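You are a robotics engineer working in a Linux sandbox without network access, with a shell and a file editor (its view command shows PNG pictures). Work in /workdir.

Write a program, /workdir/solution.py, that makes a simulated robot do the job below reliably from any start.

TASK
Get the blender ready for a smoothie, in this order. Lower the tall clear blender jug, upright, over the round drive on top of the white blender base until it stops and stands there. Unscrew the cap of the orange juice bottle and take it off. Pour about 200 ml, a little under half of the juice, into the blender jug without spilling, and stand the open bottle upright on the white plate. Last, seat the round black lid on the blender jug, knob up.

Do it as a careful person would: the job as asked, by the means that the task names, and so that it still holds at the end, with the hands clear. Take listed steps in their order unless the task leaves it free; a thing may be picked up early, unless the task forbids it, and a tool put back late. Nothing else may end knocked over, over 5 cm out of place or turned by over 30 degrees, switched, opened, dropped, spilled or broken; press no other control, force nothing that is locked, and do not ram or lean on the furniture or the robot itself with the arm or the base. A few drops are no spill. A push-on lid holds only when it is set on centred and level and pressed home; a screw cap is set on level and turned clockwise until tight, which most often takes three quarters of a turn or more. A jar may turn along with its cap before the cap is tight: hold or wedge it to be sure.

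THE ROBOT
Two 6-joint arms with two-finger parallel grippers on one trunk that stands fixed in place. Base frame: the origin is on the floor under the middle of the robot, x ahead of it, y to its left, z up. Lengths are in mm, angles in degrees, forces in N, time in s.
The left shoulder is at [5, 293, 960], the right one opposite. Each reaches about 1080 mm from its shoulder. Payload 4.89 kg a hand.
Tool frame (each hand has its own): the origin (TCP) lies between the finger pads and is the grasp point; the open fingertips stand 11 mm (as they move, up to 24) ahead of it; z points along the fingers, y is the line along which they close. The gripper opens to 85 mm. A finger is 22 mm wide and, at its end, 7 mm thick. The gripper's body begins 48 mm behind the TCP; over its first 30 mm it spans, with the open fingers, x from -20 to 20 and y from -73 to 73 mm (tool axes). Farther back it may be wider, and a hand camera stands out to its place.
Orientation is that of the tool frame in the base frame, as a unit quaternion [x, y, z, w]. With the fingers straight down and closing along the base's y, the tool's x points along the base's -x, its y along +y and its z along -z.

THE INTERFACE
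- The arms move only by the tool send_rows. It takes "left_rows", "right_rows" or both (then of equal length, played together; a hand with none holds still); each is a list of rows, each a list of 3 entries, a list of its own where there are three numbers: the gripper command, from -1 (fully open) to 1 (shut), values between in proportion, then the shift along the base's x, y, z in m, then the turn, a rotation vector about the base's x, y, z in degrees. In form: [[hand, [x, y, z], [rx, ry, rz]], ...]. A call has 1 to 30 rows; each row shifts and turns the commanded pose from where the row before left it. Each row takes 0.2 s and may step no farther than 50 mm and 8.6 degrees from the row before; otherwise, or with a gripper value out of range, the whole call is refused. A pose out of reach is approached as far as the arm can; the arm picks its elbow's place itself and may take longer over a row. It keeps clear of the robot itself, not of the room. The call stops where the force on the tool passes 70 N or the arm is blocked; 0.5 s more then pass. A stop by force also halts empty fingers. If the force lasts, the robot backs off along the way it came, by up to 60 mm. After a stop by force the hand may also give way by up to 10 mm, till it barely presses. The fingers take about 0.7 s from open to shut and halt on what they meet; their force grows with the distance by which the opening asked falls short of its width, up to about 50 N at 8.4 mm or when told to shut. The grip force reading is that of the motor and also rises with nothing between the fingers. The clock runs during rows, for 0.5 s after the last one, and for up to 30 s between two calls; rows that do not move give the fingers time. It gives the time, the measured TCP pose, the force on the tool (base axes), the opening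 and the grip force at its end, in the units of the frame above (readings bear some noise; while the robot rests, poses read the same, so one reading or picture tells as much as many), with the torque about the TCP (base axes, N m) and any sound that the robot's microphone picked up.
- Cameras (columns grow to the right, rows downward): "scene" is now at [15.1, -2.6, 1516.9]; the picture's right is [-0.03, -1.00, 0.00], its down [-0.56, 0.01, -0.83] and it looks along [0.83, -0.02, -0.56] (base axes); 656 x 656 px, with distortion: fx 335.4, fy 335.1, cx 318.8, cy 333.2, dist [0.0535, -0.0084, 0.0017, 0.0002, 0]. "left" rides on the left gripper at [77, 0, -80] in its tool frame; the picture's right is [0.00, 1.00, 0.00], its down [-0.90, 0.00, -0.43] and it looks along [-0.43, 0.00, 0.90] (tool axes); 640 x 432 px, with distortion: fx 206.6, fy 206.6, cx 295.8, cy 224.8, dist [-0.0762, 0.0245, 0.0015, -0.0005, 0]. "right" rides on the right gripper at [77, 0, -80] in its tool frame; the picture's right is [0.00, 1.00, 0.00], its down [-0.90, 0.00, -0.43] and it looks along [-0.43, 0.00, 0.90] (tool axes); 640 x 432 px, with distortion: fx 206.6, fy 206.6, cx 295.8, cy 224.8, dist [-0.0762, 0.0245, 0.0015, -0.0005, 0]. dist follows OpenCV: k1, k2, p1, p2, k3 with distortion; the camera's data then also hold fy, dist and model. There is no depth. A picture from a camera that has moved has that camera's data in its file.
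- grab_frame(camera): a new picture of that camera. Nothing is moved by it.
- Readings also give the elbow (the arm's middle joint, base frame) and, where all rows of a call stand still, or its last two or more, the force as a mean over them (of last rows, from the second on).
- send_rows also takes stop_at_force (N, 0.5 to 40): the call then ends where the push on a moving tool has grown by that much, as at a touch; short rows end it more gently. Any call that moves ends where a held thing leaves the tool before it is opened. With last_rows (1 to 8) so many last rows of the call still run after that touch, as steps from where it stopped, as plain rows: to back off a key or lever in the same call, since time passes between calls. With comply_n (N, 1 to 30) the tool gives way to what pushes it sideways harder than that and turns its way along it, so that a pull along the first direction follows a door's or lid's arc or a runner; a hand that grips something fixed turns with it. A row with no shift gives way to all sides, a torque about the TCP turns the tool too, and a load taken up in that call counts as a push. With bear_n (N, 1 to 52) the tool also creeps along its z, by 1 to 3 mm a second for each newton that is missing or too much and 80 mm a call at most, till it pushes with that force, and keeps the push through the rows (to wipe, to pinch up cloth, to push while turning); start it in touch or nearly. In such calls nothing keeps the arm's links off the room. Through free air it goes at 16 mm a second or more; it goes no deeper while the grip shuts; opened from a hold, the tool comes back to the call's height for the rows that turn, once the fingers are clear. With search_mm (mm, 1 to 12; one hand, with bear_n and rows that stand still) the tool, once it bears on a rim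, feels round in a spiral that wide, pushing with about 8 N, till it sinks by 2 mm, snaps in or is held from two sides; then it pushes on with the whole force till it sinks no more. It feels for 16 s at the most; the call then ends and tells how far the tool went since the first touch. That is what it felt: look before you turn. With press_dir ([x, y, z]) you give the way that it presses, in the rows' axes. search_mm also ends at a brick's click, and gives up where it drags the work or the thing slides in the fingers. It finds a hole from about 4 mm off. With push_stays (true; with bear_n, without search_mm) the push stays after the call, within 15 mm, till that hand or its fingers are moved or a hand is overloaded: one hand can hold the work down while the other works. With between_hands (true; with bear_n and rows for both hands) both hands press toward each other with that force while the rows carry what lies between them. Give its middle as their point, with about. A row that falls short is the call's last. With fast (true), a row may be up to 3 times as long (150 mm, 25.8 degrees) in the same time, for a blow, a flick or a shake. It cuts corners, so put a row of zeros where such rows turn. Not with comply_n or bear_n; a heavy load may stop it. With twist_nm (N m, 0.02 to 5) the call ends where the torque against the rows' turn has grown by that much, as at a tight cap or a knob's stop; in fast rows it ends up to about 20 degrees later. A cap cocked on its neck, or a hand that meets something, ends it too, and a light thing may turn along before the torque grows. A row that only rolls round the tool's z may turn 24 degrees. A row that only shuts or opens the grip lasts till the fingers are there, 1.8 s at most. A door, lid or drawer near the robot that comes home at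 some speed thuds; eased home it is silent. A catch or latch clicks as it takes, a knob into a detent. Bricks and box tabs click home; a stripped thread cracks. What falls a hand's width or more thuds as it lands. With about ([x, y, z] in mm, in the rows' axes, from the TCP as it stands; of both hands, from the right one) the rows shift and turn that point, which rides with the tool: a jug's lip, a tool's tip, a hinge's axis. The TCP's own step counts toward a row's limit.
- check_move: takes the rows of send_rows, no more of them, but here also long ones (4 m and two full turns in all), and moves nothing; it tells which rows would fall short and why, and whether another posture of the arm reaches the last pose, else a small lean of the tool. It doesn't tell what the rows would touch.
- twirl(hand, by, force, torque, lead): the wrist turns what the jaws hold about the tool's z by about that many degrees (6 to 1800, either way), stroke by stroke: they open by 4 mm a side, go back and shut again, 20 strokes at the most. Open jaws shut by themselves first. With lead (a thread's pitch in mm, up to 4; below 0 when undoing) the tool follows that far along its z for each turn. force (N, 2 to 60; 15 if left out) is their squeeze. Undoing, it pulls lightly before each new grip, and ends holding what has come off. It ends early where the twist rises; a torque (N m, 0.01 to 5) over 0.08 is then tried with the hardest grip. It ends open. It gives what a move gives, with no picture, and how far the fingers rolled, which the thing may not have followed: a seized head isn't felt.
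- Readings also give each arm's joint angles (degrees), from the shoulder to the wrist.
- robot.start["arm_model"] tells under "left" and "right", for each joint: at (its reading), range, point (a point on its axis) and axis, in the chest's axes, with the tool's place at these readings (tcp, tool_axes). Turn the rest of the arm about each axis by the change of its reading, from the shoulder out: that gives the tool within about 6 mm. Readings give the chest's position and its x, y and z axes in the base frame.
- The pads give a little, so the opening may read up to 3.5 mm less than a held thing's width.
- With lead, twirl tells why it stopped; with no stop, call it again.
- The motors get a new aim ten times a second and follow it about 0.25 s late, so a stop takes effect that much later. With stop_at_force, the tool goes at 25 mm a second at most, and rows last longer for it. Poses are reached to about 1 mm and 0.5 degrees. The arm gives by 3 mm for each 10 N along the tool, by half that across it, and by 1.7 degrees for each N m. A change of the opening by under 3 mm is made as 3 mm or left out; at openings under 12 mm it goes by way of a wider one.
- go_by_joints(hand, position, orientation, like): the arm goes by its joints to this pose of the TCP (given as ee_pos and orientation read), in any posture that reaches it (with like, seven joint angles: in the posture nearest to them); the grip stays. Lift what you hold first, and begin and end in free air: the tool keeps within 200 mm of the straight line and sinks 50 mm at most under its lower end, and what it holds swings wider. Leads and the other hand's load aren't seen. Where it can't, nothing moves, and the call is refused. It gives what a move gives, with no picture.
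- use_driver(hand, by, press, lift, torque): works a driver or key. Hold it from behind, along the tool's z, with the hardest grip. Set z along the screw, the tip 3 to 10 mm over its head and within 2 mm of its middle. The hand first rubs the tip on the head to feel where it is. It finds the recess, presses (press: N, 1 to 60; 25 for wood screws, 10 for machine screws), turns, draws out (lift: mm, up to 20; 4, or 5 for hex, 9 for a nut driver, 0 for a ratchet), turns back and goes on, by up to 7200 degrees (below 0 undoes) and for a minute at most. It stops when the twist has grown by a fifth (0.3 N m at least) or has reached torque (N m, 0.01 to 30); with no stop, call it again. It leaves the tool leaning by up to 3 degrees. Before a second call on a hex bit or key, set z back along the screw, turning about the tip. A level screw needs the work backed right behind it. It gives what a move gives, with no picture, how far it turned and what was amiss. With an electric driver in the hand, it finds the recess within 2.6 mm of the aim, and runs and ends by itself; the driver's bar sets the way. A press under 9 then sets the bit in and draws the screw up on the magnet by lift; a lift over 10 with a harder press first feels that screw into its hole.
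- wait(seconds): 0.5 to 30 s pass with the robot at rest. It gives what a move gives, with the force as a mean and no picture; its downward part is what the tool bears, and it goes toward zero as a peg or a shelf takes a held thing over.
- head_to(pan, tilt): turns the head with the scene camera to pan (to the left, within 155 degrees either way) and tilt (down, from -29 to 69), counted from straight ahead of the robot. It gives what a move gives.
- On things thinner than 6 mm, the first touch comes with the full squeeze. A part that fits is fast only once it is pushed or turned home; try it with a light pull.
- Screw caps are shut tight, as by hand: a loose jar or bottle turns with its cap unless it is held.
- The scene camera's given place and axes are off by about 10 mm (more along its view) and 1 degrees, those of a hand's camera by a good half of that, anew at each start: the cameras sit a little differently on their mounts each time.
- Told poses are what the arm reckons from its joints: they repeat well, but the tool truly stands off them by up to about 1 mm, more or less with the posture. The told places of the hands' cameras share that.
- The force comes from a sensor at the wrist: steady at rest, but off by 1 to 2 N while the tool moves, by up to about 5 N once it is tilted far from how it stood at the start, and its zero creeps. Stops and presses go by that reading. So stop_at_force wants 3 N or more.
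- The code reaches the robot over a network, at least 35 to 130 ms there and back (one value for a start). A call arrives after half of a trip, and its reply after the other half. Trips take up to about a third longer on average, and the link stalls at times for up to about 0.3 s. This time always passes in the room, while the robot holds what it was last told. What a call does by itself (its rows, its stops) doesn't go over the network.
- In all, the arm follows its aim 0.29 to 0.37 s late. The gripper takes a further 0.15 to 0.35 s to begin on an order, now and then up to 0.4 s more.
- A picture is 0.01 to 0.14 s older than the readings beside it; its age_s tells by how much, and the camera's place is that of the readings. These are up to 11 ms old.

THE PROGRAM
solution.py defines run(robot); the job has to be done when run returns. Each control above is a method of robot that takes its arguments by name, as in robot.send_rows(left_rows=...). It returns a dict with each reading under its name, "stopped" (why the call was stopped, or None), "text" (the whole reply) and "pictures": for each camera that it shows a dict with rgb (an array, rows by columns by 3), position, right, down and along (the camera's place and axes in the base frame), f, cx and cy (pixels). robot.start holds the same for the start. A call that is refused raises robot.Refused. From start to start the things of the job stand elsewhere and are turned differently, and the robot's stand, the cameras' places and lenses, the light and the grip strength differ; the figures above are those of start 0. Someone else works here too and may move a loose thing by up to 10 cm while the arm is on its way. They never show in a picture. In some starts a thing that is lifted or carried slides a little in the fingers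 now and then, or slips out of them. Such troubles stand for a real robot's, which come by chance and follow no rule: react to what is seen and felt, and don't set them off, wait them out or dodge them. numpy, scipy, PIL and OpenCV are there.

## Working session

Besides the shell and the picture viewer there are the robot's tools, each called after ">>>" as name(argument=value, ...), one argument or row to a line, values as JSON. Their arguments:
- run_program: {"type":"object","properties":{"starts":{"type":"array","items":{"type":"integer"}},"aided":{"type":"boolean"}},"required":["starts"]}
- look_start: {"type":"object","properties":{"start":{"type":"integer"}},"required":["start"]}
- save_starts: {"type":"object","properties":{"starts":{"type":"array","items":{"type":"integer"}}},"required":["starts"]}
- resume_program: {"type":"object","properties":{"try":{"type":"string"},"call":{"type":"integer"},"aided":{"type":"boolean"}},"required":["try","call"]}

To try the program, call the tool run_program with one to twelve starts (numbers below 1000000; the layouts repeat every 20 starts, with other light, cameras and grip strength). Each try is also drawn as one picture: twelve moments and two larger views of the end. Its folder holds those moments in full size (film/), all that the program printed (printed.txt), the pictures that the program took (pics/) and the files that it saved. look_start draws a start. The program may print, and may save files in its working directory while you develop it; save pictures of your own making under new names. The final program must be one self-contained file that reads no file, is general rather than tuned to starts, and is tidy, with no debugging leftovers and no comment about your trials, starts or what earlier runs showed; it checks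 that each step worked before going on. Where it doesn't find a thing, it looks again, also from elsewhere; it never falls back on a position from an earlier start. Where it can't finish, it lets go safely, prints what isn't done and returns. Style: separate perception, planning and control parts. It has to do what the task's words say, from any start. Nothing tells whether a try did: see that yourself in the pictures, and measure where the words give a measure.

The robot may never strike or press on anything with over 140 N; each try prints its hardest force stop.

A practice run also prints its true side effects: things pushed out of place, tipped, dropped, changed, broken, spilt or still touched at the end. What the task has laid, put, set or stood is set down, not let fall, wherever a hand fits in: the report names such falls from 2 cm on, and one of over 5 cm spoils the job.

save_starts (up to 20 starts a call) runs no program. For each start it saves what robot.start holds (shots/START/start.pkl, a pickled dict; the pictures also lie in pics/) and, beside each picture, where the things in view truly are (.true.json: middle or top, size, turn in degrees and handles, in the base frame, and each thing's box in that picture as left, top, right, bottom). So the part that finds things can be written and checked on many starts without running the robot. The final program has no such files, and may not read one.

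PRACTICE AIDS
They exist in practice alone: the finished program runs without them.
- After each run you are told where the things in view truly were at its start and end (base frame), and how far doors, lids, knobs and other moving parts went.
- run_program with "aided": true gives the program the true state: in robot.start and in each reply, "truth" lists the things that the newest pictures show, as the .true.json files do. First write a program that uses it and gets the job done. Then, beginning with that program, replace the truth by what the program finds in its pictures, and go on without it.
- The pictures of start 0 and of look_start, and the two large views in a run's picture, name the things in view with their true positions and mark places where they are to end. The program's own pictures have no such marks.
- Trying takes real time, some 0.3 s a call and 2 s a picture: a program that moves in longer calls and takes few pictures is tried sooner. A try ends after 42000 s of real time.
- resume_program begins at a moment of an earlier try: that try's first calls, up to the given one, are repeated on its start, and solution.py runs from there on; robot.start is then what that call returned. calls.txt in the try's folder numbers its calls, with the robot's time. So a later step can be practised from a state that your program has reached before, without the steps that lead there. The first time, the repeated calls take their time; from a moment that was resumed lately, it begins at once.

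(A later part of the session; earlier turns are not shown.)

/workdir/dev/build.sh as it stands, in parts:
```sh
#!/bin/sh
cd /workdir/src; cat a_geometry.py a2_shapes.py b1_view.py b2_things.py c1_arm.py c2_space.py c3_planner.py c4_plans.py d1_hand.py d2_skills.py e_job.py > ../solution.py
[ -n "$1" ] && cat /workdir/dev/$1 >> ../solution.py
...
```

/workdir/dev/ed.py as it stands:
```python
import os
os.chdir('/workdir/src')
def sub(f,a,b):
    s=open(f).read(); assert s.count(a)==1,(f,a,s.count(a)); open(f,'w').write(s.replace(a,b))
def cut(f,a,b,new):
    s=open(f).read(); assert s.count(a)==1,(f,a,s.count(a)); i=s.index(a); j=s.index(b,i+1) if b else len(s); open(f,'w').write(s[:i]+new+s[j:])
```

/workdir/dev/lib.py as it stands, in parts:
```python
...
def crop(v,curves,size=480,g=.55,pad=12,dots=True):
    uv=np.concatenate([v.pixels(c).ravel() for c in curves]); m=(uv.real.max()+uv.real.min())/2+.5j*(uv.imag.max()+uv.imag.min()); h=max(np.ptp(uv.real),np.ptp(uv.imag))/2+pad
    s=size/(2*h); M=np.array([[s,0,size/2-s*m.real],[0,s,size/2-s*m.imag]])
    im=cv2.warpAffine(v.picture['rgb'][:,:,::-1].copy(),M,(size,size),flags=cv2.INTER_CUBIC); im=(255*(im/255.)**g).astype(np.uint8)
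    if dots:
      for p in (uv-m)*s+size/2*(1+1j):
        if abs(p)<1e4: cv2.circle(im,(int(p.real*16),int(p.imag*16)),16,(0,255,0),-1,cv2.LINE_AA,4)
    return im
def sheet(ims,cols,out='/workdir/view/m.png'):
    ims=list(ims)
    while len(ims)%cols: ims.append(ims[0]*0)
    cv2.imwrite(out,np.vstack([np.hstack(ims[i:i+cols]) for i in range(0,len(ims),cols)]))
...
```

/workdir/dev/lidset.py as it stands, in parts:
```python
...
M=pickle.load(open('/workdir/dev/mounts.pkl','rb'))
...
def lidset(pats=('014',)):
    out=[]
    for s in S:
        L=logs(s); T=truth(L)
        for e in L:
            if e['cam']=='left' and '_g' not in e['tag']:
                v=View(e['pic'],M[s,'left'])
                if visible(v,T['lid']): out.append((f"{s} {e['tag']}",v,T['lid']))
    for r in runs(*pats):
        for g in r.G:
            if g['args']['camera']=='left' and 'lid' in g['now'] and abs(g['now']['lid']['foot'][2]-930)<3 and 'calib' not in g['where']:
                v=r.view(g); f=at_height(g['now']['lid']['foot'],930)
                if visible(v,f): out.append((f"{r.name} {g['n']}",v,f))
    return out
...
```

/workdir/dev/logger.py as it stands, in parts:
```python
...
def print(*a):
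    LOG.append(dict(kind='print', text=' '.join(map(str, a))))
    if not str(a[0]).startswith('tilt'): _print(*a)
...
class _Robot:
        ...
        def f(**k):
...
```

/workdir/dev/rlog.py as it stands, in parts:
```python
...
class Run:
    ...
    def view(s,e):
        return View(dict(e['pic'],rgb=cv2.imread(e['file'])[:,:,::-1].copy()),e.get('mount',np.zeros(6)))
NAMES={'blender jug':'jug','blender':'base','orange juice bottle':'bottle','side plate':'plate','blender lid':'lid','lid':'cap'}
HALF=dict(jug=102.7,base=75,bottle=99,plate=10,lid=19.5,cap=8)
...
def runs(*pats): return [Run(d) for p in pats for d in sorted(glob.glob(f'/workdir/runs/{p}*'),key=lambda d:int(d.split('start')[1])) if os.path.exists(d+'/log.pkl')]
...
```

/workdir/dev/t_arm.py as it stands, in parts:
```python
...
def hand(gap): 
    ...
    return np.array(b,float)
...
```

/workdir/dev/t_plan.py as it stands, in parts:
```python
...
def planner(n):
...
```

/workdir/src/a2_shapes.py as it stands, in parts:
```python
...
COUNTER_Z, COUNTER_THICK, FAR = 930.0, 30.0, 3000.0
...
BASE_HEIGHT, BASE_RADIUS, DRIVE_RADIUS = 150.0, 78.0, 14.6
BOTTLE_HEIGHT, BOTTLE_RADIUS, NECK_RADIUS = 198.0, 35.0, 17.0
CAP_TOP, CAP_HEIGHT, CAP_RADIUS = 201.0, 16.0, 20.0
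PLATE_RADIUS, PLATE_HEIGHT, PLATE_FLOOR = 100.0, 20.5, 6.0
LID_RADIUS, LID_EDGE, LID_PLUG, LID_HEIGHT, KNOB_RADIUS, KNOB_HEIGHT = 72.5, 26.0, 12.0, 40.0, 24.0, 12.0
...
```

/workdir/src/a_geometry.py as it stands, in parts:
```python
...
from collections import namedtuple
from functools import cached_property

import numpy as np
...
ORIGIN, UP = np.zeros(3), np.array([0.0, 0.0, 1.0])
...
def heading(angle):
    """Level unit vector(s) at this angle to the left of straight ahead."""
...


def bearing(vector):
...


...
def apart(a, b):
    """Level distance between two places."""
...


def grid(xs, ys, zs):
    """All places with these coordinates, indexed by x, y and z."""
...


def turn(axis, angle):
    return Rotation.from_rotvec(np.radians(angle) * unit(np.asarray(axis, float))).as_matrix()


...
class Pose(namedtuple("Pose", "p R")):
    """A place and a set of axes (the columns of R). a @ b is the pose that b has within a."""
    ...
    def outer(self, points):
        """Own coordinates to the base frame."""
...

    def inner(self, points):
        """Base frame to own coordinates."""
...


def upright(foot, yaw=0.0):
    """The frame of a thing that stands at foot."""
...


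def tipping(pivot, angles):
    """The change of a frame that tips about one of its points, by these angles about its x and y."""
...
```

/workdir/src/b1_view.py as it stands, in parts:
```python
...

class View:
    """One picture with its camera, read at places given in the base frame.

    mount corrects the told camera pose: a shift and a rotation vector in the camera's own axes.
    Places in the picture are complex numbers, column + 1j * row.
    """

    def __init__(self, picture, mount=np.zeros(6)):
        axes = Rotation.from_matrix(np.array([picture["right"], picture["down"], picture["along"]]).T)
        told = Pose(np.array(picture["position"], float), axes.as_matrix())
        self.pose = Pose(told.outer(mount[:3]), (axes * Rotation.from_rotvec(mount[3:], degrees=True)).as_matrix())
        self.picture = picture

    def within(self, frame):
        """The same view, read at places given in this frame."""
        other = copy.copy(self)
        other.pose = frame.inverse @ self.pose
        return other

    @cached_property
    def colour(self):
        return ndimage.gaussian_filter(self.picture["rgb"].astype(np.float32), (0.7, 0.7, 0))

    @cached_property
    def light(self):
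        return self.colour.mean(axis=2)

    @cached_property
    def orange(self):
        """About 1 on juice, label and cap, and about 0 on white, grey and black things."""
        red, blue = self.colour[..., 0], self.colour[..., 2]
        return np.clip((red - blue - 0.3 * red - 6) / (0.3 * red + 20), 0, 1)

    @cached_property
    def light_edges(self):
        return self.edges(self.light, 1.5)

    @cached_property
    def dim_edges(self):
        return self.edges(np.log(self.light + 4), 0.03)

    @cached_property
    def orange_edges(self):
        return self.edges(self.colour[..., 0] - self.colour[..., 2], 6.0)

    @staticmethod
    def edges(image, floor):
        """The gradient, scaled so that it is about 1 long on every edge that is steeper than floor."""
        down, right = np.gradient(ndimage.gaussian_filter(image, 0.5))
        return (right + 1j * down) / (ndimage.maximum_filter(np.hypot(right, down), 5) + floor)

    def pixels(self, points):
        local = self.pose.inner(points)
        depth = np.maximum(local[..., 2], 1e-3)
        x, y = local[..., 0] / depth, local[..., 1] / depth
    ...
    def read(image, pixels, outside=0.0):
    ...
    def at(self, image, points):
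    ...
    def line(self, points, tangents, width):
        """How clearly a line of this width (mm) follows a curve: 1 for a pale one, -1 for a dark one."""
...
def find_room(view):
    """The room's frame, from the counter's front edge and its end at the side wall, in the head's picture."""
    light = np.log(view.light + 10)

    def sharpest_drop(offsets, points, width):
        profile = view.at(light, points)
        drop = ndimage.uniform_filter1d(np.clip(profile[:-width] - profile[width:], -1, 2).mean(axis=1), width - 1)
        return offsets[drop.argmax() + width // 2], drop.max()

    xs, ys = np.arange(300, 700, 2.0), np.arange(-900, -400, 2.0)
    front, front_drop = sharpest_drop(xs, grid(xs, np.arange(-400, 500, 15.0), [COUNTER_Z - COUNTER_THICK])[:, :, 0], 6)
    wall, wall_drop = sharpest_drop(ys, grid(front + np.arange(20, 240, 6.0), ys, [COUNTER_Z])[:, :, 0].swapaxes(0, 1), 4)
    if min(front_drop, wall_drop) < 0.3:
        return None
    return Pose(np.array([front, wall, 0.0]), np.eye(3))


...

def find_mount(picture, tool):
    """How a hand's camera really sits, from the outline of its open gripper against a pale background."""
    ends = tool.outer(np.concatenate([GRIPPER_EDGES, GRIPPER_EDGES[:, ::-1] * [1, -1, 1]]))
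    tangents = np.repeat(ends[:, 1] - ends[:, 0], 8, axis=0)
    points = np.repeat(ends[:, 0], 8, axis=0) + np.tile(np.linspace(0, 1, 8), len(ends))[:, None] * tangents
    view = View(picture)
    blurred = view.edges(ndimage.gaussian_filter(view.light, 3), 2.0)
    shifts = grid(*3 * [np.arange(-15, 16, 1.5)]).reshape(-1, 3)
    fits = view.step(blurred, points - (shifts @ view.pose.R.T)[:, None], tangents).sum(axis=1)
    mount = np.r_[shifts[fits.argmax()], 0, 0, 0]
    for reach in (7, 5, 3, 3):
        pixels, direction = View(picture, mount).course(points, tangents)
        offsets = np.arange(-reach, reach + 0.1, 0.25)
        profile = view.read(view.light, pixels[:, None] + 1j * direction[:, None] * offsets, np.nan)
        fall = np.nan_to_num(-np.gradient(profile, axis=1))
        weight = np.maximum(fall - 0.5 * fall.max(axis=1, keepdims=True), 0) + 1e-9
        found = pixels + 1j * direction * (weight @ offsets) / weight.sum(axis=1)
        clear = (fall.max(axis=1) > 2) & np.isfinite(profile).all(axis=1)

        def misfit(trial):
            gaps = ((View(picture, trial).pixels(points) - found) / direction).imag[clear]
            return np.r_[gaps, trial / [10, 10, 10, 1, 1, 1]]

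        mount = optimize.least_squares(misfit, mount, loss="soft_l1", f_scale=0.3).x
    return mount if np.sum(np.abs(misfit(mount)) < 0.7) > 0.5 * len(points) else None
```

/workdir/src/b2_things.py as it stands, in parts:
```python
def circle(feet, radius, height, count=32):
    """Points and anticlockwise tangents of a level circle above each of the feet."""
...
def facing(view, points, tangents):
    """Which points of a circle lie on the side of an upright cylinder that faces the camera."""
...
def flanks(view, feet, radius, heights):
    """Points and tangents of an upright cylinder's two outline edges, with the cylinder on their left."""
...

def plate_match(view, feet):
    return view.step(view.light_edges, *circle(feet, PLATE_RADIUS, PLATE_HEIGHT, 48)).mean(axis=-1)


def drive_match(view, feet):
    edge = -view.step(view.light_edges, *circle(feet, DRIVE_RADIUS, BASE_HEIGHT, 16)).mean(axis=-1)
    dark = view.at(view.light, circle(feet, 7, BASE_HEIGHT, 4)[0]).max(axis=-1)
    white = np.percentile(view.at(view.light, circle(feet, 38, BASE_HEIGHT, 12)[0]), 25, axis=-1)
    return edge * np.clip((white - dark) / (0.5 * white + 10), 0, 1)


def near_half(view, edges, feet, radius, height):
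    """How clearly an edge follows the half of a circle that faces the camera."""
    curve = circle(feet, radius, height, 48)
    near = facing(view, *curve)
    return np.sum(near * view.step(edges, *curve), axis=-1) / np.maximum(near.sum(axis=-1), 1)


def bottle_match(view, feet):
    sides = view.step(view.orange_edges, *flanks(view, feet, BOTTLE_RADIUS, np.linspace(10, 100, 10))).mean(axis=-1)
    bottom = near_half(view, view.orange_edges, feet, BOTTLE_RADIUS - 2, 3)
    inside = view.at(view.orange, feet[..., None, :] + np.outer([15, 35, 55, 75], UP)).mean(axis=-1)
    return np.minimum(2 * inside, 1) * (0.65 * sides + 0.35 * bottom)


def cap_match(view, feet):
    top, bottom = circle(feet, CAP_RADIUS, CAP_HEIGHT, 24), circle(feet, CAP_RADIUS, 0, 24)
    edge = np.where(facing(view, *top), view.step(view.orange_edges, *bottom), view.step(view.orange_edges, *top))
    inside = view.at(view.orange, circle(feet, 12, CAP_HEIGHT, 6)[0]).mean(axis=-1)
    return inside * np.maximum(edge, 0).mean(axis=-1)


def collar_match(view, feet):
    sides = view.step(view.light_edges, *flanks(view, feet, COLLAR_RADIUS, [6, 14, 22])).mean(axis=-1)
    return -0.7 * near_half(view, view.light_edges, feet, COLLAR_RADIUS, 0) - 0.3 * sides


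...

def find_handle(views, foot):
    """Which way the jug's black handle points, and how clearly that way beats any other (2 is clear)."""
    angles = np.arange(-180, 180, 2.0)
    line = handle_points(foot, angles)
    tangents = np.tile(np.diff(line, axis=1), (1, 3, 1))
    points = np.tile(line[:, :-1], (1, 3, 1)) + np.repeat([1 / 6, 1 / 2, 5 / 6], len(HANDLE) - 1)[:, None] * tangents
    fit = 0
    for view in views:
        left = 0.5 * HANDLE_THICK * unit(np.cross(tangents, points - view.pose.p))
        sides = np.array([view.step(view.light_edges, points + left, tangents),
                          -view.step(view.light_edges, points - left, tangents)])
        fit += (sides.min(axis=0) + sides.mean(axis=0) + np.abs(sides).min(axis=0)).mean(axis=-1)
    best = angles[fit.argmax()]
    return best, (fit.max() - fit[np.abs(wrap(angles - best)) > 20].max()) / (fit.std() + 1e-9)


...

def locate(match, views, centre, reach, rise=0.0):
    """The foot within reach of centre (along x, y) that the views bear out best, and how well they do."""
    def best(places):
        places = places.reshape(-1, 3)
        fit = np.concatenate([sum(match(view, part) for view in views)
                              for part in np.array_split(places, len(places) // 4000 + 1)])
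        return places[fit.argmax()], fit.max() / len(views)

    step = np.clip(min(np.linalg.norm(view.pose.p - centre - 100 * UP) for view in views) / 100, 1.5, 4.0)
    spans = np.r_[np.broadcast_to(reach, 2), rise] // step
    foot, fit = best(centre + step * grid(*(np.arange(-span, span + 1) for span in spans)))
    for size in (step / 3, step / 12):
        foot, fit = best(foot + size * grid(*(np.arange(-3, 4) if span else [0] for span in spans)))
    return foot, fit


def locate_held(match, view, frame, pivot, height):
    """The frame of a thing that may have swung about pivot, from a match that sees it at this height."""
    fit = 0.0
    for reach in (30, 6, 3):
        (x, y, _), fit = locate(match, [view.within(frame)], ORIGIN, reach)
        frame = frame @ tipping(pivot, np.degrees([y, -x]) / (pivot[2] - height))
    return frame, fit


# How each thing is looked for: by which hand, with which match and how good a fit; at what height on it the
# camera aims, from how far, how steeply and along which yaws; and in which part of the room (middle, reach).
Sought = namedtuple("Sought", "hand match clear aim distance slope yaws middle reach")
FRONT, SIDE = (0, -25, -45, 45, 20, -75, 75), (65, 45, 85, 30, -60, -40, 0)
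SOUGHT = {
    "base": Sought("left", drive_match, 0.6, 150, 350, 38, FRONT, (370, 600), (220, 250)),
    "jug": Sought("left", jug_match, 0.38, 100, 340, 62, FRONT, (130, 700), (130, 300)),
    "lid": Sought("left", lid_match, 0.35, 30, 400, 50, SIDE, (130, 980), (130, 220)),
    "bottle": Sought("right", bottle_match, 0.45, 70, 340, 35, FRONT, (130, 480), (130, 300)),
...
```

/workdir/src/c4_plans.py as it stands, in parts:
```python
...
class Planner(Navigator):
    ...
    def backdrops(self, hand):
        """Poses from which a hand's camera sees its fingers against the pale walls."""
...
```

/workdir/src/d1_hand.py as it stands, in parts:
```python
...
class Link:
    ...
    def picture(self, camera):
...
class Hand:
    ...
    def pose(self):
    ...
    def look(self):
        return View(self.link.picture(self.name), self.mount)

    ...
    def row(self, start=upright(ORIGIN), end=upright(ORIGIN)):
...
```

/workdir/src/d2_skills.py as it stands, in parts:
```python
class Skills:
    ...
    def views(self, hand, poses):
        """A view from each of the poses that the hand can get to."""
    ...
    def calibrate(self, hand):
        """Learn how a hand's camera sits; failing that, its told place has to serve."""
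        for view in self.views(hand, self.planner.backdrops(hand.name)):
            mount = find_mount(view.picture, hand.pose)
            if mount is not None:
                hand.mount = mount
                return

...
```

View /workdir/view/m.png

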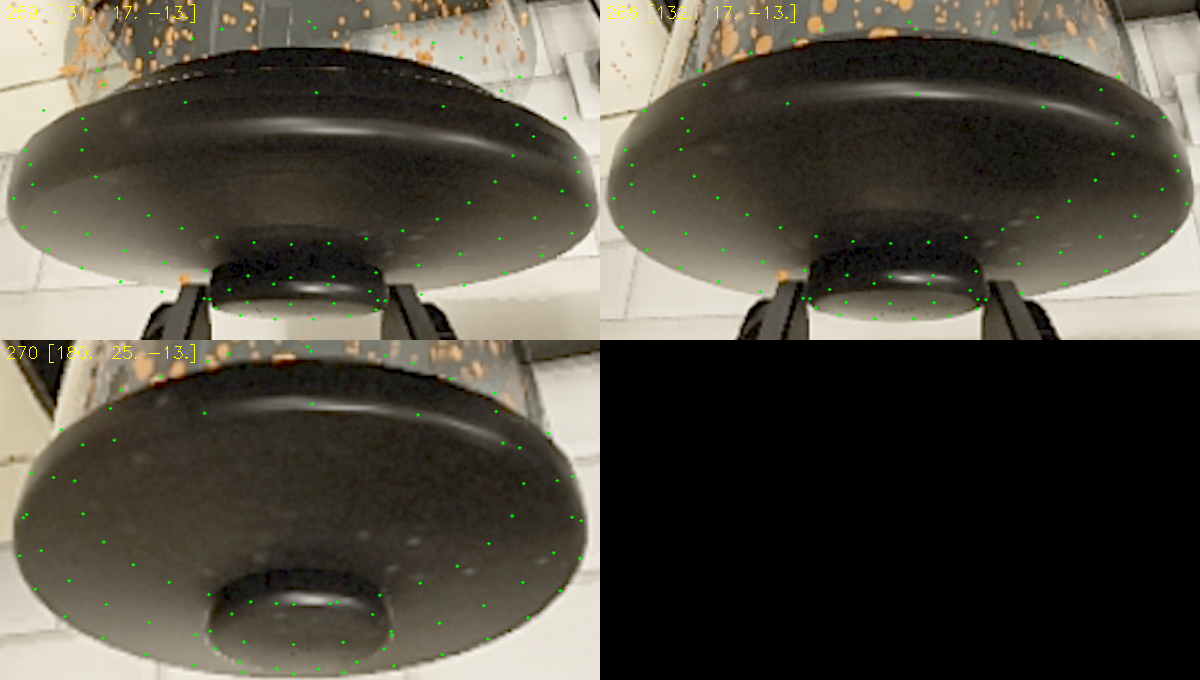

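```bash
cd /workdir/dev; cp -r ../src /workdir/dev/src_016; python3 - <<'E'
from ed import *
sub('a_geometry.py','from functools import cached_property\n','')
sub('a_geometry.py','def turn(axis, angle):','''def lattice(spans, step):
    """A list of the places, so far apart, that lie within these distances of the origin along x, y and z."""
    counts = np.floor(np.asarray(spans) / step + 1e-6)
    return step * grid(*(np.arange(-count, count + 1) for count in counts)).reshape(-1, 3)


def turn(axis, angle):''')
cut('b1_view.py','class View:','    @staticmethod\n    def edges','''class View:
    """One picture with its camera, read at places given in the base frame.

    Places in the picture are complex numbers, column + 1j * row. The map orange is about 1 on juice,
    label and cap, and about 0 on white, grey and black things.
    """

    def __init__(self, picture):
        axes = Rotation.from_matrix(np.array([picture["right"], picture["down"], picture["along"]]).T)
        self.picture, self.pose = picture, Pose(np.array(picture["position"], float), axes.as_matrix())
        colour = ndimage.gaussian_filter(picture["rgb"].astype(np.float32), (0.7, 0.7, 0))
        red, blue = colour[..., 0], colour[..., 2]
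        self.light = colour.mean(axis=2)
        self.orange = np.clip((0.7 * red - blue - 6) / (0.3 * red + 20), 0, 1)
        self.light_edges = self.edges(self.light, 1.5)
        self.dim_edges = self.edges(np.log(self.light + 4), 0.03)
        self.orange_edges = self.edges(red - blue, 6.0)

    def posed(self, pose):
        other = copy.copy(self)
        other.pose = pose
        return other

    def mounted(self, mount):
        """The same view with its camera's pose corrected by a shift and a rotation vector in its own axes."""
        return self.posed(self.pose @ Pose(mount[:3], Rotation.from_rotvec(mount[3:], degrees=True).as_matrix()))

    def within(self, frame):
        """The same view, read at places given in this frame."""
        return self.posed(frame.inverse @ self.pose)

''')
sub('b1_view.py','def find_mount(picture, tool):','def find_mount(view, tool):')
sub('b1_view.py','    view = View(picture)\n','')
sub('b1_view.py','shifts = grid(*3 * [np.arange(-15, 16, 1.5)]).reshape(-1, 3)','shifts = lattice([15, 15, 15], 1.5)')
sub('b1_view.py','View(picture, mount).course','view.mounted(mount).course')
sub('b1_view.py','View(picture, trial).pixels','view.mounted(trial).pixels')
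sub('b1_view.py','''    front, front_drop = sharpest_drop(xs, grid(xs, np.arange(-400, 500, 15.0), [COUNTER_Z - COUNTER_THICK])[:, :, 0], 6)
    wall, wall_drop = sharpest_drop(ys, grid(front + np.arange(20, 240, 6.0), ys, [COUNTER_Z])[:, :, 0].swapaxes(0, 1), 4)
''','''    across_front = grid(xs, np.arange(-400, 500, 15.0), [COUNTER_Z - COUNTER_THICK])[:, :, 0]
    front, front_drop = sharpest_drop(xs, across_front, 6)
    across_end = grid(front + np.arange(20, 240, 6.0), ys, [COUNTER_Z])[:, :, 0].swapaxes(0, 1)
    wall, wall_drop = sharpest_drop(ys, across_end, 4)
''')
cut('b2_things.py','def plate_match','def drive_match','''def near_half(view, edges, feet, radius, height):
    """How clearly an edge follows the half of a circle that faces the camera."""
    curve = circle(feet, radius, height, 48)
    near = facing(view, *curve)
    return np.sum(near * view.step(edges, *curve), axis=-1) / np.maximum(near.sum(axis=-1), 1)


def drum_outline(view, edges, feet, radius, low, high):
    """How clearly an edge follows each point of a short upright cylinder's outline, seen from above."""
    top, bottom = circle(feet, radius, high), circle(feet, radius, low)
    return np.where(facing(view, *top), view.step(edges, *bottom), view.step(edges, *top))


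def plate_match(view, feet):
    return view.step(view.light_edges, *circle(feet, PLATE_RADIUS, PLATE_HEIGHT, 48)).mean(axis=-1)


''')
s=open('b2_things.py').read(); i=s.rindex('def near_half'); j=s.index('def collar_match'); open('b2_things.py','w').write(s[:i]+'''def bottle_match(view, feet):
    """The bare juice below the label counts most, since the label has white panels."""
    juice = view.step(view.orange_edges, *flanks(view, feet, BOTTLE_RADIUS - 0.7, np.linspace(9, 33, 5)))
    label = view.step(view.orange_edges, *flanks(view, feet, BOTTLE_RADIUS, np.linspace(44, 100, 6)))
    bottom = near_half(view, view.orange_edges, feet, BOTTLE_RADIUS - 2, 3)
    inside = view.at(view.orange, feet[..., None, :] + np.outer([15, 25, 45, 70], UP)).mean(axis=-1)
    return np.minimum(2 * inside, 1) * (0.4 * juice.mean(axis=-1) + 0.25 * label.mean(axis=-1) + 0.35 * bottom)


def cap_match(view, feet):
    edge = drum_outline(view, view.orange_edges, feet, CAP_RADIUS, 0, CAP_HEIGHT)
    inside = view.at(view.orange, circle(feet, 12, CAP_HEIGHT, 6)[0]).mean(axis=-1)
    return inside * np.maximum(edge, 0).mean(axis=-1)


'''+s[j:])
sub('b2_things.py','def find_handle','''def raised_lid_match(view, feet):
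    """At the jug's top the lid stands out black against the tiles."""
    return -drum_outline(view, view.dim_edges, feet, LID_RADIUS + 0.5, LID_PLUG + 1, LID_EDGE - 0.5).mean(axis=-1)


def find_handle''')
cut('b2_things.py','def locate(','# How each thing is looked for','''def locate(match, views, centre, reach, rise=0.0):
    """The foot within reach (along x, y) and rise of centre that the views bear out best, and how well they do."""
    coarse = np.clip(min(np.linalg.norm(view.pose.p - centre - 100 * UP) for view in views) / 100, 1.5, 4.0)
    spans = np.r_[np.broadcast_to(reach, 2), rise]
    for step in (coarse, coarse / 3, coarse / 12):
        feet = centre + lattice(spans, step)
        fits = np.concatenate([sum(match(view, part) for view in views)
                               for part in np.array_split(feet, len(feet) // 4000 + 1)])
        centre, spans = feet[fits.argmax()], (spans > 0) * step
    return centre, fits.max() / len(views)


def locate_held(match, view, frame, pivot, swing, slide):
    """The frame of a held thing that may have swung about pivot and slid, and how well the view bears it out."""
    swing, slide = np.r_[swing, 0], np.array(slide)
    for step in (1.5, 0.5):
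        trials = [frame @ tipping(pivot, angles[:2]) for angles in lattice(swing, step / 2)]
        feet = lattice(slide, step)
        fits = np.array([match(view.within(trial), feet) for trial in trials])
        trial, foot = np.unravel_index(fits.argmax(), fits.shape)
        frame = trials[trial] @ upright(feet[foot])
        swing, slide = (swing > 0) * step / 2, (slide > 0) * step
    return frame, fits.max()


# How each thing is seen in the hand: its match, and how far it may swing about its x, y and slide along its x, y, z.
HELD = {
    "jug": (hub_match, (9, 9), (0, 0, 0)),
    "bottle": (bottle_match, (0, 12), (6, 0, 30)),
    "lid": (raised_lid_match, (0, 12), (9, 3, 6)),
}

''')
sub('d1_hand.py','View(self.link.picture(self.name), self.mount)','View(self.link.picture(self.name)).mounted(self.mount)')
sub('d2_skills.py','''        for view in self.views(hand, self.planner.backdrops(hand.name)):
            mount = find_mount(view.picture, hand.pose)''','''        hand.mount = np.zeros(6)
        for view in self.views(hand, self.planner.backdrops(hand.name)):
            mount = find_mount(view, hand.pose)''')
sub('../dev/rlog.py',"[:,:,::-1].copy()),e.get('mount',np.zeros(6)))","[:,:,::-1].copy())).mounted(e.get('mount',np.zeros(6)))")
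sub('../dev/lidset.py',"View(e['pic'],M[s,'left'])","View(e['pic']).mounted(M[s,'left'])")
E
cat > t_held.py <<'E'
from rlog import *
for r in runs(*sys.argv[1:]):
    for g in r.G:
        for k,(c,p) in g['held'].items():
            c,p=Pose(*c),Pose(*p)
            if k in HELD and k in g['now'] and c.lean<15 and (k=='bottle')==(g['args']['camera']=='right'):
                t=g['now'][k]; v=r.view(g); t0=time.time(); f,fit=locate_held(HELD[k][0],v,c,c.inner(p.p),*HELD[k][1:]); m=[25*(k=='jug'),0,HALF[k]]
                print(r.name,g['n'],k,f'{fit:.2f} {time.time()-t0:.1f}s',np.round(c.outer(m)-t['raw']['centre'],1),np.round(f.outer(m)-t['raw']['centre'],1),round(f.lean,1),t['tilt'])
E
python3 t_held.py 015 016 | grep -v 'start3.*jug\|start6.*jug'; python3 - <<'E'
from rlog import *
for r in runs('015','016'):
    o=[]
    for e in r.L:
        if e['kind']=='locate' and e['match']=='bottle_match' and (np.ndim(e['reach']) or e['reach']!=120 or r.name<'016') and len(o)<8:
            g=e['grab']; t=g['now']['bottle']['foot']; v=r.view(g); p,fit=locate(bottle_match,[v],t,12)
            G=lattice([130,130,0],3.); G=G[np.hypot(*G[:,:2].T)>20]
            o.append(f"{e['fit']:.2f}>{fit:.2f}/{bottle_match(v,t+G).max():.2f}{np.round(p-t)[:2]}")
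    print(r.name,*o)
r=runs('016_start2')[0]
for n in (266,270):
    g=[e for e in r.G if e['n']==n][0]; t=g['now']['lid']['foot']; p,fit=locate(raised_lid_match,[r.view(g)],t,15,15); print(p-t,fit)
E
```

```text
015_start1 58 jug 0.64 0.1s [ 2.2 -4.   1.8] [ 0.3 -0.4 -0. ] 3.4 3
015_start1 62 jug 0.57 0.1s [-0.9 -0.1  0.5] [-1.1 -0.6  0.8] 0.3 1
015_start1 65 jug 0.43 0.1s [-1.1 -0.4  0.4] [-1.1 -0.4  0.4] 0.2 1
015_start1 68 jug 0.40 0.1s [-0.  -0.3  0.1] [-0.2  0.1 -0.1] 0.2 1
015_start1 73 jug 0.44 0.1s [-0.1  0.5  0.1] [-0.2  0.   0.4] 0.5 1
015_start1 122 bottle 0.62 0.2s [-2.2 -1.3 -0.4] [ 4.5  0.5 -4.4] 2.4 0
015_start1 126 bottle 0.56 0.2s [-2.8 -0.9 -0.3] [ 3.3  0.8 -4.2] 2.7 0
015_start1 227 bottle 0.50 0.2s [-2.9  1.3  0.1] [ 4.  -1.3 -3. ] 1.8 0
015_start1 232 bottle 0.45 0.2s [-2.9  1.4  0.4] [ 3.1 -0.8 -3.4] 3.3 0
015_start6 138 bottle 0.51 0.2s [-1.8  0.5  0.6] [ 4.9  1.1 -4.5] 6.7 0
015_start6 142 bottle 0.55 0.2s [-1.6  0.3  0.4] [ 4.2  1.8 -6.4] 9.2 1
015_start6 249 bottle 0.53 0.2s [-1.3  1.3  1.2] [ 6.   0.1 -5.9] 8.7 1
015_start6 254 bottle 0.55 0.2s [-1.4  1.4  0.6] [ 6.   0.1 -6.6] 8.3 1
016_start2 57 jug 0.67 0.1s [0.1 4.9 1.8] [ 0.   1.7 -0.3] 3.0 3
016_start2 61 jug 0.55 0.1s [0.3 1.4 0.5] [-0.2  1.1  0.1] 0.5 1
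016_start2 64 jug 0.52 0.1s [0.4 1.3 0.5] [0.  1.5 0.3] 0.2 1
016_start2 67 jug 0.45 0.1s [-0.3  1.3  0.2] [-0.3  1.3  0.2] 0.1 0
016_start2 72 jug 0.61 0.1s [-0.6  1.6 -0.1] [-0.2  1.5  0. ] 0.2 0
016_start2 122 bottle 0.66 0.2s [-1.1 -0.4 -0.4] [ 3.1  0.8 -3.1] 1.8 0
016_start2 126 bottle 0.61 0.2s [-0.5 -0.2 -1. ] [ 4.1  1.1 -3.7] 2.3 0
016_start2 225 bottle 0.58 0.2s [-0.7  0.1 -1.2] [ 5.  -0.9 -3.8] 2.0 0
016_start2 230 bottle 0.56 0.2s [-0.8  0.7 -0.6] [ 3.4 -0.  -2.6] 3.0 0
016_start2 255 lid 0.40 0.3s [-1.1 -0.9  0. ] [ 0.6  1.1 -6.3] 6.5 0
016_start2 259 lid 0.53 0.3s [-0.4  0.2  0.8] [4.1 1.1 0.1] 3.7 5
016_start2 266 lid 0.61 0.2s [-2.1  0.3  0.7] [ 0.9 -0.  -0.2] 0.2 0
016_start16 58 jug 0.50 0.1s [-2.5 -3.7  1.4] [-0.2 -0.1 -0.2] 3.6 3
016_start16 62 jug 0.47 0.1s [0.4 0.1 0.1] [0.4 0.1 0.1] 0.3 1
016_start16 66 jug 0.46 0.1s [-0.2 -0.   0.4] [0.2 0.  0.5] 0.3 1
016_start16 70 jug 0.44 0.1s [-0.5 -0.2  0.4] [-0.4 -0.6  0.7] 0.4 1
016_start16 74 jug 0.45 0.1s [-0.5 -0.5  0.3] [-0.1 -0.4  0.4] 0.3 0
016_start16 78 jug 0.46 0.1s [ 0.1 -0.3  0.4] [ 0.1 -0.3  0.4] 0.1 0
015_start1 0.65>0.65/0.47[-1.  1.] 0.66>0.67/0.44[-0. -0.] 0.70>0.69/0.50[-1.  1.] 0.70>0.69/0.41[-1. -1.] 0.67>0.67/0.53[-0.  1.] 0.63>0.62/0.48[-2.  0.] 0.58>0.59/0.37[-2.  0.] 0.46>0.51/0.20[-2. -0.]
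015_start6 0.69>0.64/0.43[-3.  2.] 0.67>0.66/0.40[-1.  1.] 0.72>0.70/0.46[-1.  2.] 0.69>0.65/0.38[-1.  2.] 0.74>0.72/0.38[1. 2.] 0.70>0.68/0.32[-1.  1.] 0.65>0.63/0.26[-1.  1.] 0.47>0.37/0.23[-4.  0.]
016_start2 0.68>0.68/0.46[1. 0.] 0.64>0.64/0.35[-0.  2.] 0.72>0.64/0.49[4. 1.] 0.57>0.59/0.56[ 0. -2.] 0.67>0.68/0.39[2. 1.] 0.59>0.60/0.34[1. 1.] 0.53>0.56/0.39[-0.  1.] 0.40>0.33/0.29[-3. -1.]
016_start3 0.56>0.55/0.48[-1.  0.] 0.62>0.67/0.41[-0. -1.] 0.57>0.57/0.47[-1. -0.] 0.63>0.71/0.40[ 1. -2.] 0.48>0.56/0.49[0. 1.] 0.44>0.52/0.43[-1.  0.] 0.41>0.49/0.35[-1.  1.] 0.31>0.40/0.36[-2. -0.]
016_start16 0.68>0.68/0.36[-1.  2.] 0.69>0.71/0.41[0. 0.]
[ 0.88 -0.5  -0.25] 0.6041682732680557
[ 2.03 -0.81 -0.81] 0.7946171035622649
```

```bash
cd /workdir/dev; cat > t_bot.py <<'E'
from rlog import *
V=[]
for r in runs('015','016'):
    n=0
    for g in r.G:
        if g['args']['camera']=='right' and 'bottle' in g['now'] and g['now']['bottle']['tilt']<=0 and n<9:
            t=g['now']['bottle']['foot']; v=r.view(g); d=apart(v.pose.p,t)
            if d<230: V.append((r.name+f" {g['n']}",v,t,d)); n+=1
def peak(f,xs):
    s=np.array([f(x) for x in xs]); return xs[s.argmax()],s.max()
out=[]
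for n,v,t,d in V:
    # lateral centre from the flanks
    side=heading(bearing(t-v.pose.p)+90); rs=np.arange(30,40,.1); o=[]
    for hs in (np.linspace(10,30,6),np.linspace(45,75,6)):
        R=[]
        for sl in (slice(0,6),slice(6,12)):
            R.append(peak(lambda r:v.step(v.orange_edges,*flanks(v,t,r,hs))[sl].mean(),rs))
        o+=[(R[0][0]+R[1][0])/2]
    def arc(r,z):
        a=bearing(v.pose.p-t)+np.linspace(-55,55,23); return t+r*heading(a)+z*UP,heading(a+90)
    b=peak(lambda z:v.step(v.orange_edges,*arc(33,z)).mean(),np.arange(-4,10,.1))
    l=peak(lambda z:v.line(*arc(35,z),2.0).mean(),np.arange(30,50,.1))
    u=peak(lambda z:v.line(*arc(35,z),2.0).mean(),np.arange(105,130,.1))
    out.append([d,v.pose.p[2]-t[2],*o,*b,*l,*u])
out=np.array(out); print(len(out))
for lo,hi in((0,115),(115,175),(175,230)):
    a=out[(out[:,0]>lo)&(out[:,0]<=hi)]; print(len(a),a.mean(0),'\n  ',a.std(0))
n,v,t,d=[x for x in V if x[3]<115][1]; n2,v2,t2,_=[x for x in V if x[3]<115][-1]
sheet([crop(v,[circle(t,33,3,24)[0],circle(t,35,38,24)[0]],500,.7),crop(v2,[circle(t2,33,3,24)[0],circle(t2,35,38,24)[0]],500,.7)],2)
E
python3 t_bot.py
```

```text
39
14 [108.67 123.01  32.54  34.08   1.44   0.54  32.11   0.51 109.28   0.14] 
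   [  1.82 146.7    1.86   2.28   2.65   0.22   4.96   0.26   4.35   0.11]
10 [148.1  146.16  34.24  35.41   1.99   0.64  30.8    0.54 106.68   0.4 ] 
   [ 20.24 137.29   1.82   2.18   2.29   0.22   0.58   0.28   1.22   0.22]
15 [207.95 218.59  34.27  35.11   1.72   0.59  31.39   0.4  107.33   0.41] 
   [ 11.61 136.82   1.75   2.27   3.07   0.29   2.46   0.25   4.28   0.27]
```

View /workdir/view/m.png

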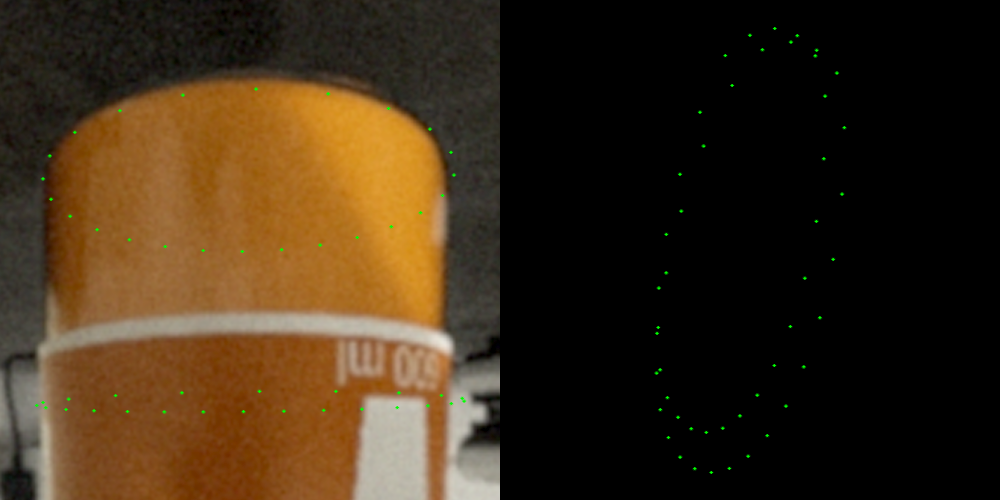

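```bash
cd /workdir/dev; sed -i 's/if d<230: V/if d<230 and v.pose.p[2]-t[2]<120 and "bottle" in g["where"]+str(g["held"].keys()): V/; s/print(len(a),a.mean(0),.\\n  .,a.std(0))/print(len(a),np.median(a,0),"\\n  ",a.std(0))/; s/np.linspace(10,30,6),np.linspace(45,75,6)/np.linspace(10,27,6),np.linspace(36,70,6)/; s/np.arange(30,50,.1)/np.arange(25,40,.1)/; s/np.arange(105,130,.1)/np.arange(98,120,.1)/' t_bot.py; python3 t_bot.py
```

```text
30
13 [108.27  46.98  32.    33.6    2.9    0.62  31.     0.65 108.6    0.13] 
   [1.67 3.25 1.7  1.83 0.58 0.04 0.47 0.07 2.09 0.07]
8 [156.31  64.07  34.93  36.55   3.1    0.72  30.95   0.73 107.     0.6 ] 
   [17.93 10.46  1.22  1.37  0.39  0.03  0.42  0.05  0.59  0.19]
9 [199.13  77.48  34.75  36.3    3.2    0.75  30.8    0.63 106.6    0.61] 
   [4.84 4.12 0.45 0.95 0.53 0.03 0.42 0.06 1.35 0.21]
```

```bash
cd /workdir/dev; python3 - <<'E'
from ed import *
sub('a2_shapes.py','BOTTLE_HEIGHT, BOTTLE_RADIUS, NECK_RADIUS = 198.0, 35.0, 17.0','BOTTLE_HEIGHT, BOTTLE_RADIUS, NECK_RADIUS, LABEL_FOOT = 198.0, 35.0, 17.0, 31.0')
cut('b2_things.py','def bottle_match','def cap_match','''def bottle_foot_match(view, feet):
    """The juice's lower edge and the white line under the label; these keep their places in a squeeze."""
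    curve = circle(feet, BOTTLE_RADIUS, LABEL_FOOT, 24)
    near = facing(view, *curve)
    stripe = np.sum(near * view.line(*curve, 2.0), axis=-1) / np.maximum(near.sum(axis=-1), 1)
    return 0.5 * (stripe + near_half(view, view.orange_edges, feet, BOTTLE_RADIUS - 2, 3))


def bottle_match(view, feet):
    juice = view.step(view.orange_edges, *flanks(view, feet, BOTTLE_RADIUS - 0.3, np.linspace(10, 27, 4)))
    label = view.step(view.orange_edges, *flanks(view, feet, BOTTLE_RADIUS + 1, np.linspace(38, 100, 6)))
    inside = view.at(view.orange, feet[..., None, :] + np.outer([12, 22, 45, 70], UP)).mean(axis=-1)
    fit = 0.25 * juice.mean(axis=-1) + 0.25 * label.mean(axis=-1) + 0.5 * bottle_foot_match(view, feet)
    return np.minimum(2 * inside, 1) * fit


''')
sub('b2_things.py','"bottle": (bottle_match, (0, 12), (6, 0, 30))','"bottle": (bottle_foot_match, (0, 12), (0, 0, 30))')
E
python3 t_held.py 015 016 | grep bottle; cat > t_bot2.py <<'E'
from rlog import *
for r in runs(*sys.argv[1:]):
    o=[]
    for e in r.L:
        if e['kind']=='locate' and e['match']=='bottle_match' and (np.ndim(e['reach']) or e['reach']!=120 or r.name<'016') and len(o)<8:
            g=e['grab']; t=g['now']['bottle']['foot']; v=r.view(g); p,fit=locate(bottle_match,[v],t,12)
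            G=lattice([130,130,0],3.); G=G[np.hypot(*G[:,:2].T)>20]
            o.append(f"{fit:.2f}/{bottle_match(v,t+G).max():.2f}{np.round(p-t)[:2]}")
    print(r.name,*o)
    print('   gaps',sorted({(e['where'].split('/')[0],round(e['read']['right_finger_gap'])) for e in r.L if 'read' in e and e['read'].get('right_finger_gap',99)<80}))
E
python3 t_bot2.py 015 016
```

```text
015_start1 122 bottle 0.55 0.0s [-2.2 -1.3 -0.4] [-2.4 -1.3  0.2] 1.7 0
015_start1 126 bottle 0.47 0.0s [-2.8 -0.9 -0.3] [-3.4 -1.   0.9] 3.5 0
015_start1 227 bottle 0.49 0.0s [-2.9  1.3  0.1] [-3.2  1.4  1.3] 2.3 0
015_start1 232 bottle 0.37 0.0s [-2.9  1.4  0.4] [-3.6  1.7  2.2] 4.8 0
015_start6 138 bottle 0.50 0.0s [-1.8  0.5  0.6] [-2.2  0.4  1.8] 2.2 0
015_start6 142 bottle 0.50 0.0s [-1.6  0.3  0.4] [-1.9  0.2  1.1] 2.5 1
015_start6 249 bottle 0.53 0.0s [-1.3  1.3  1.2] [-1.8  1.4  1.9] 2.7 1
015_start6 254 bottle 0.45 0.0s [-1.4  1.4  0.6] [-1.8  1.4  0.8] 2.8 1
016_start2 122 bottle 0.51 0.0s [-1.1 -0.4 -0.4] [-1.3 -0.4  0.7] 1.3 0
016_start2 126 bottle 0.52 0.0s [-0.5 -0.2 -1. ] [-0.8 -0.2  0.6] 1.6 0
016_start2 225 bottle 0.52 0.0s [-0.7  0.1 -1.2] [-0.9  0.2  0.4] 1.0 0
016_start2 230 bottle 0.39 0.0s [-0.8  0.7 -0.6] [-1.5  0.8 -1.2] 5.3 0
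015_start1 0.59/0.33[-0.  0.] 0.59/0.33[0. 0.] 0.61/0.37[-1.  0.] 0.57/0.33[-1.  0.] 0.62/0.39[-1.  0.] 0.63/0.36[-2. -1.] 0.65/0.29[-2. -0.] 0.62/0.17[-2. -0.]
   gaps [('open_bottle', 64), ('pour', 64), ('stand_bottle', 64)]
015_start6 0.50/0.31[-3.  2.] 0.60/0.31[-1.  1.] 0.52/0.34[-2.  1.] 0.59/0.31[-1.  1.] 0.69/0.29[0. 1.] 0.68/0.24[-0.  1.] 0.67/0.22[0. 1.] 0.58/0.16[0. 1.]
   gaps [('open_bottle', 61), ('open_bottle', 62), ('pour', 61), ('stand_bottle', 61)]
016_start2 0.64/0.36[1. 0.] 0.59/0.27[0. 2.] 0.51/0.38[4. 1.] 0.56/0.40[ 1. -1.] 0.70/0.30[3. 1.] 0.66/0.24[1. 1.] 0.48/0.25[ 1. -1.] 0.47/0.20[-1. -0.]
   gaps [('open_bottle', 63), ('pour', 63), ('stand_bottle', 63)]
016_start3 0.55/0.36[-1. -0.] 0.61/0.31[ 0. -1.] 0.56/0.37[-1.  0.] 0.63/0.30[ 1. -1.] 0.58/0.34[0. 0.] 0.57/0.36[-1.  0.] 0.57/0.27[-1. -0.] 0.51/0.25[-2. -1.]
   gaps []
016_start16 0.63/0.27[-0.  1.] 0.61/0.34[-0.  1.]
   gaps []
```

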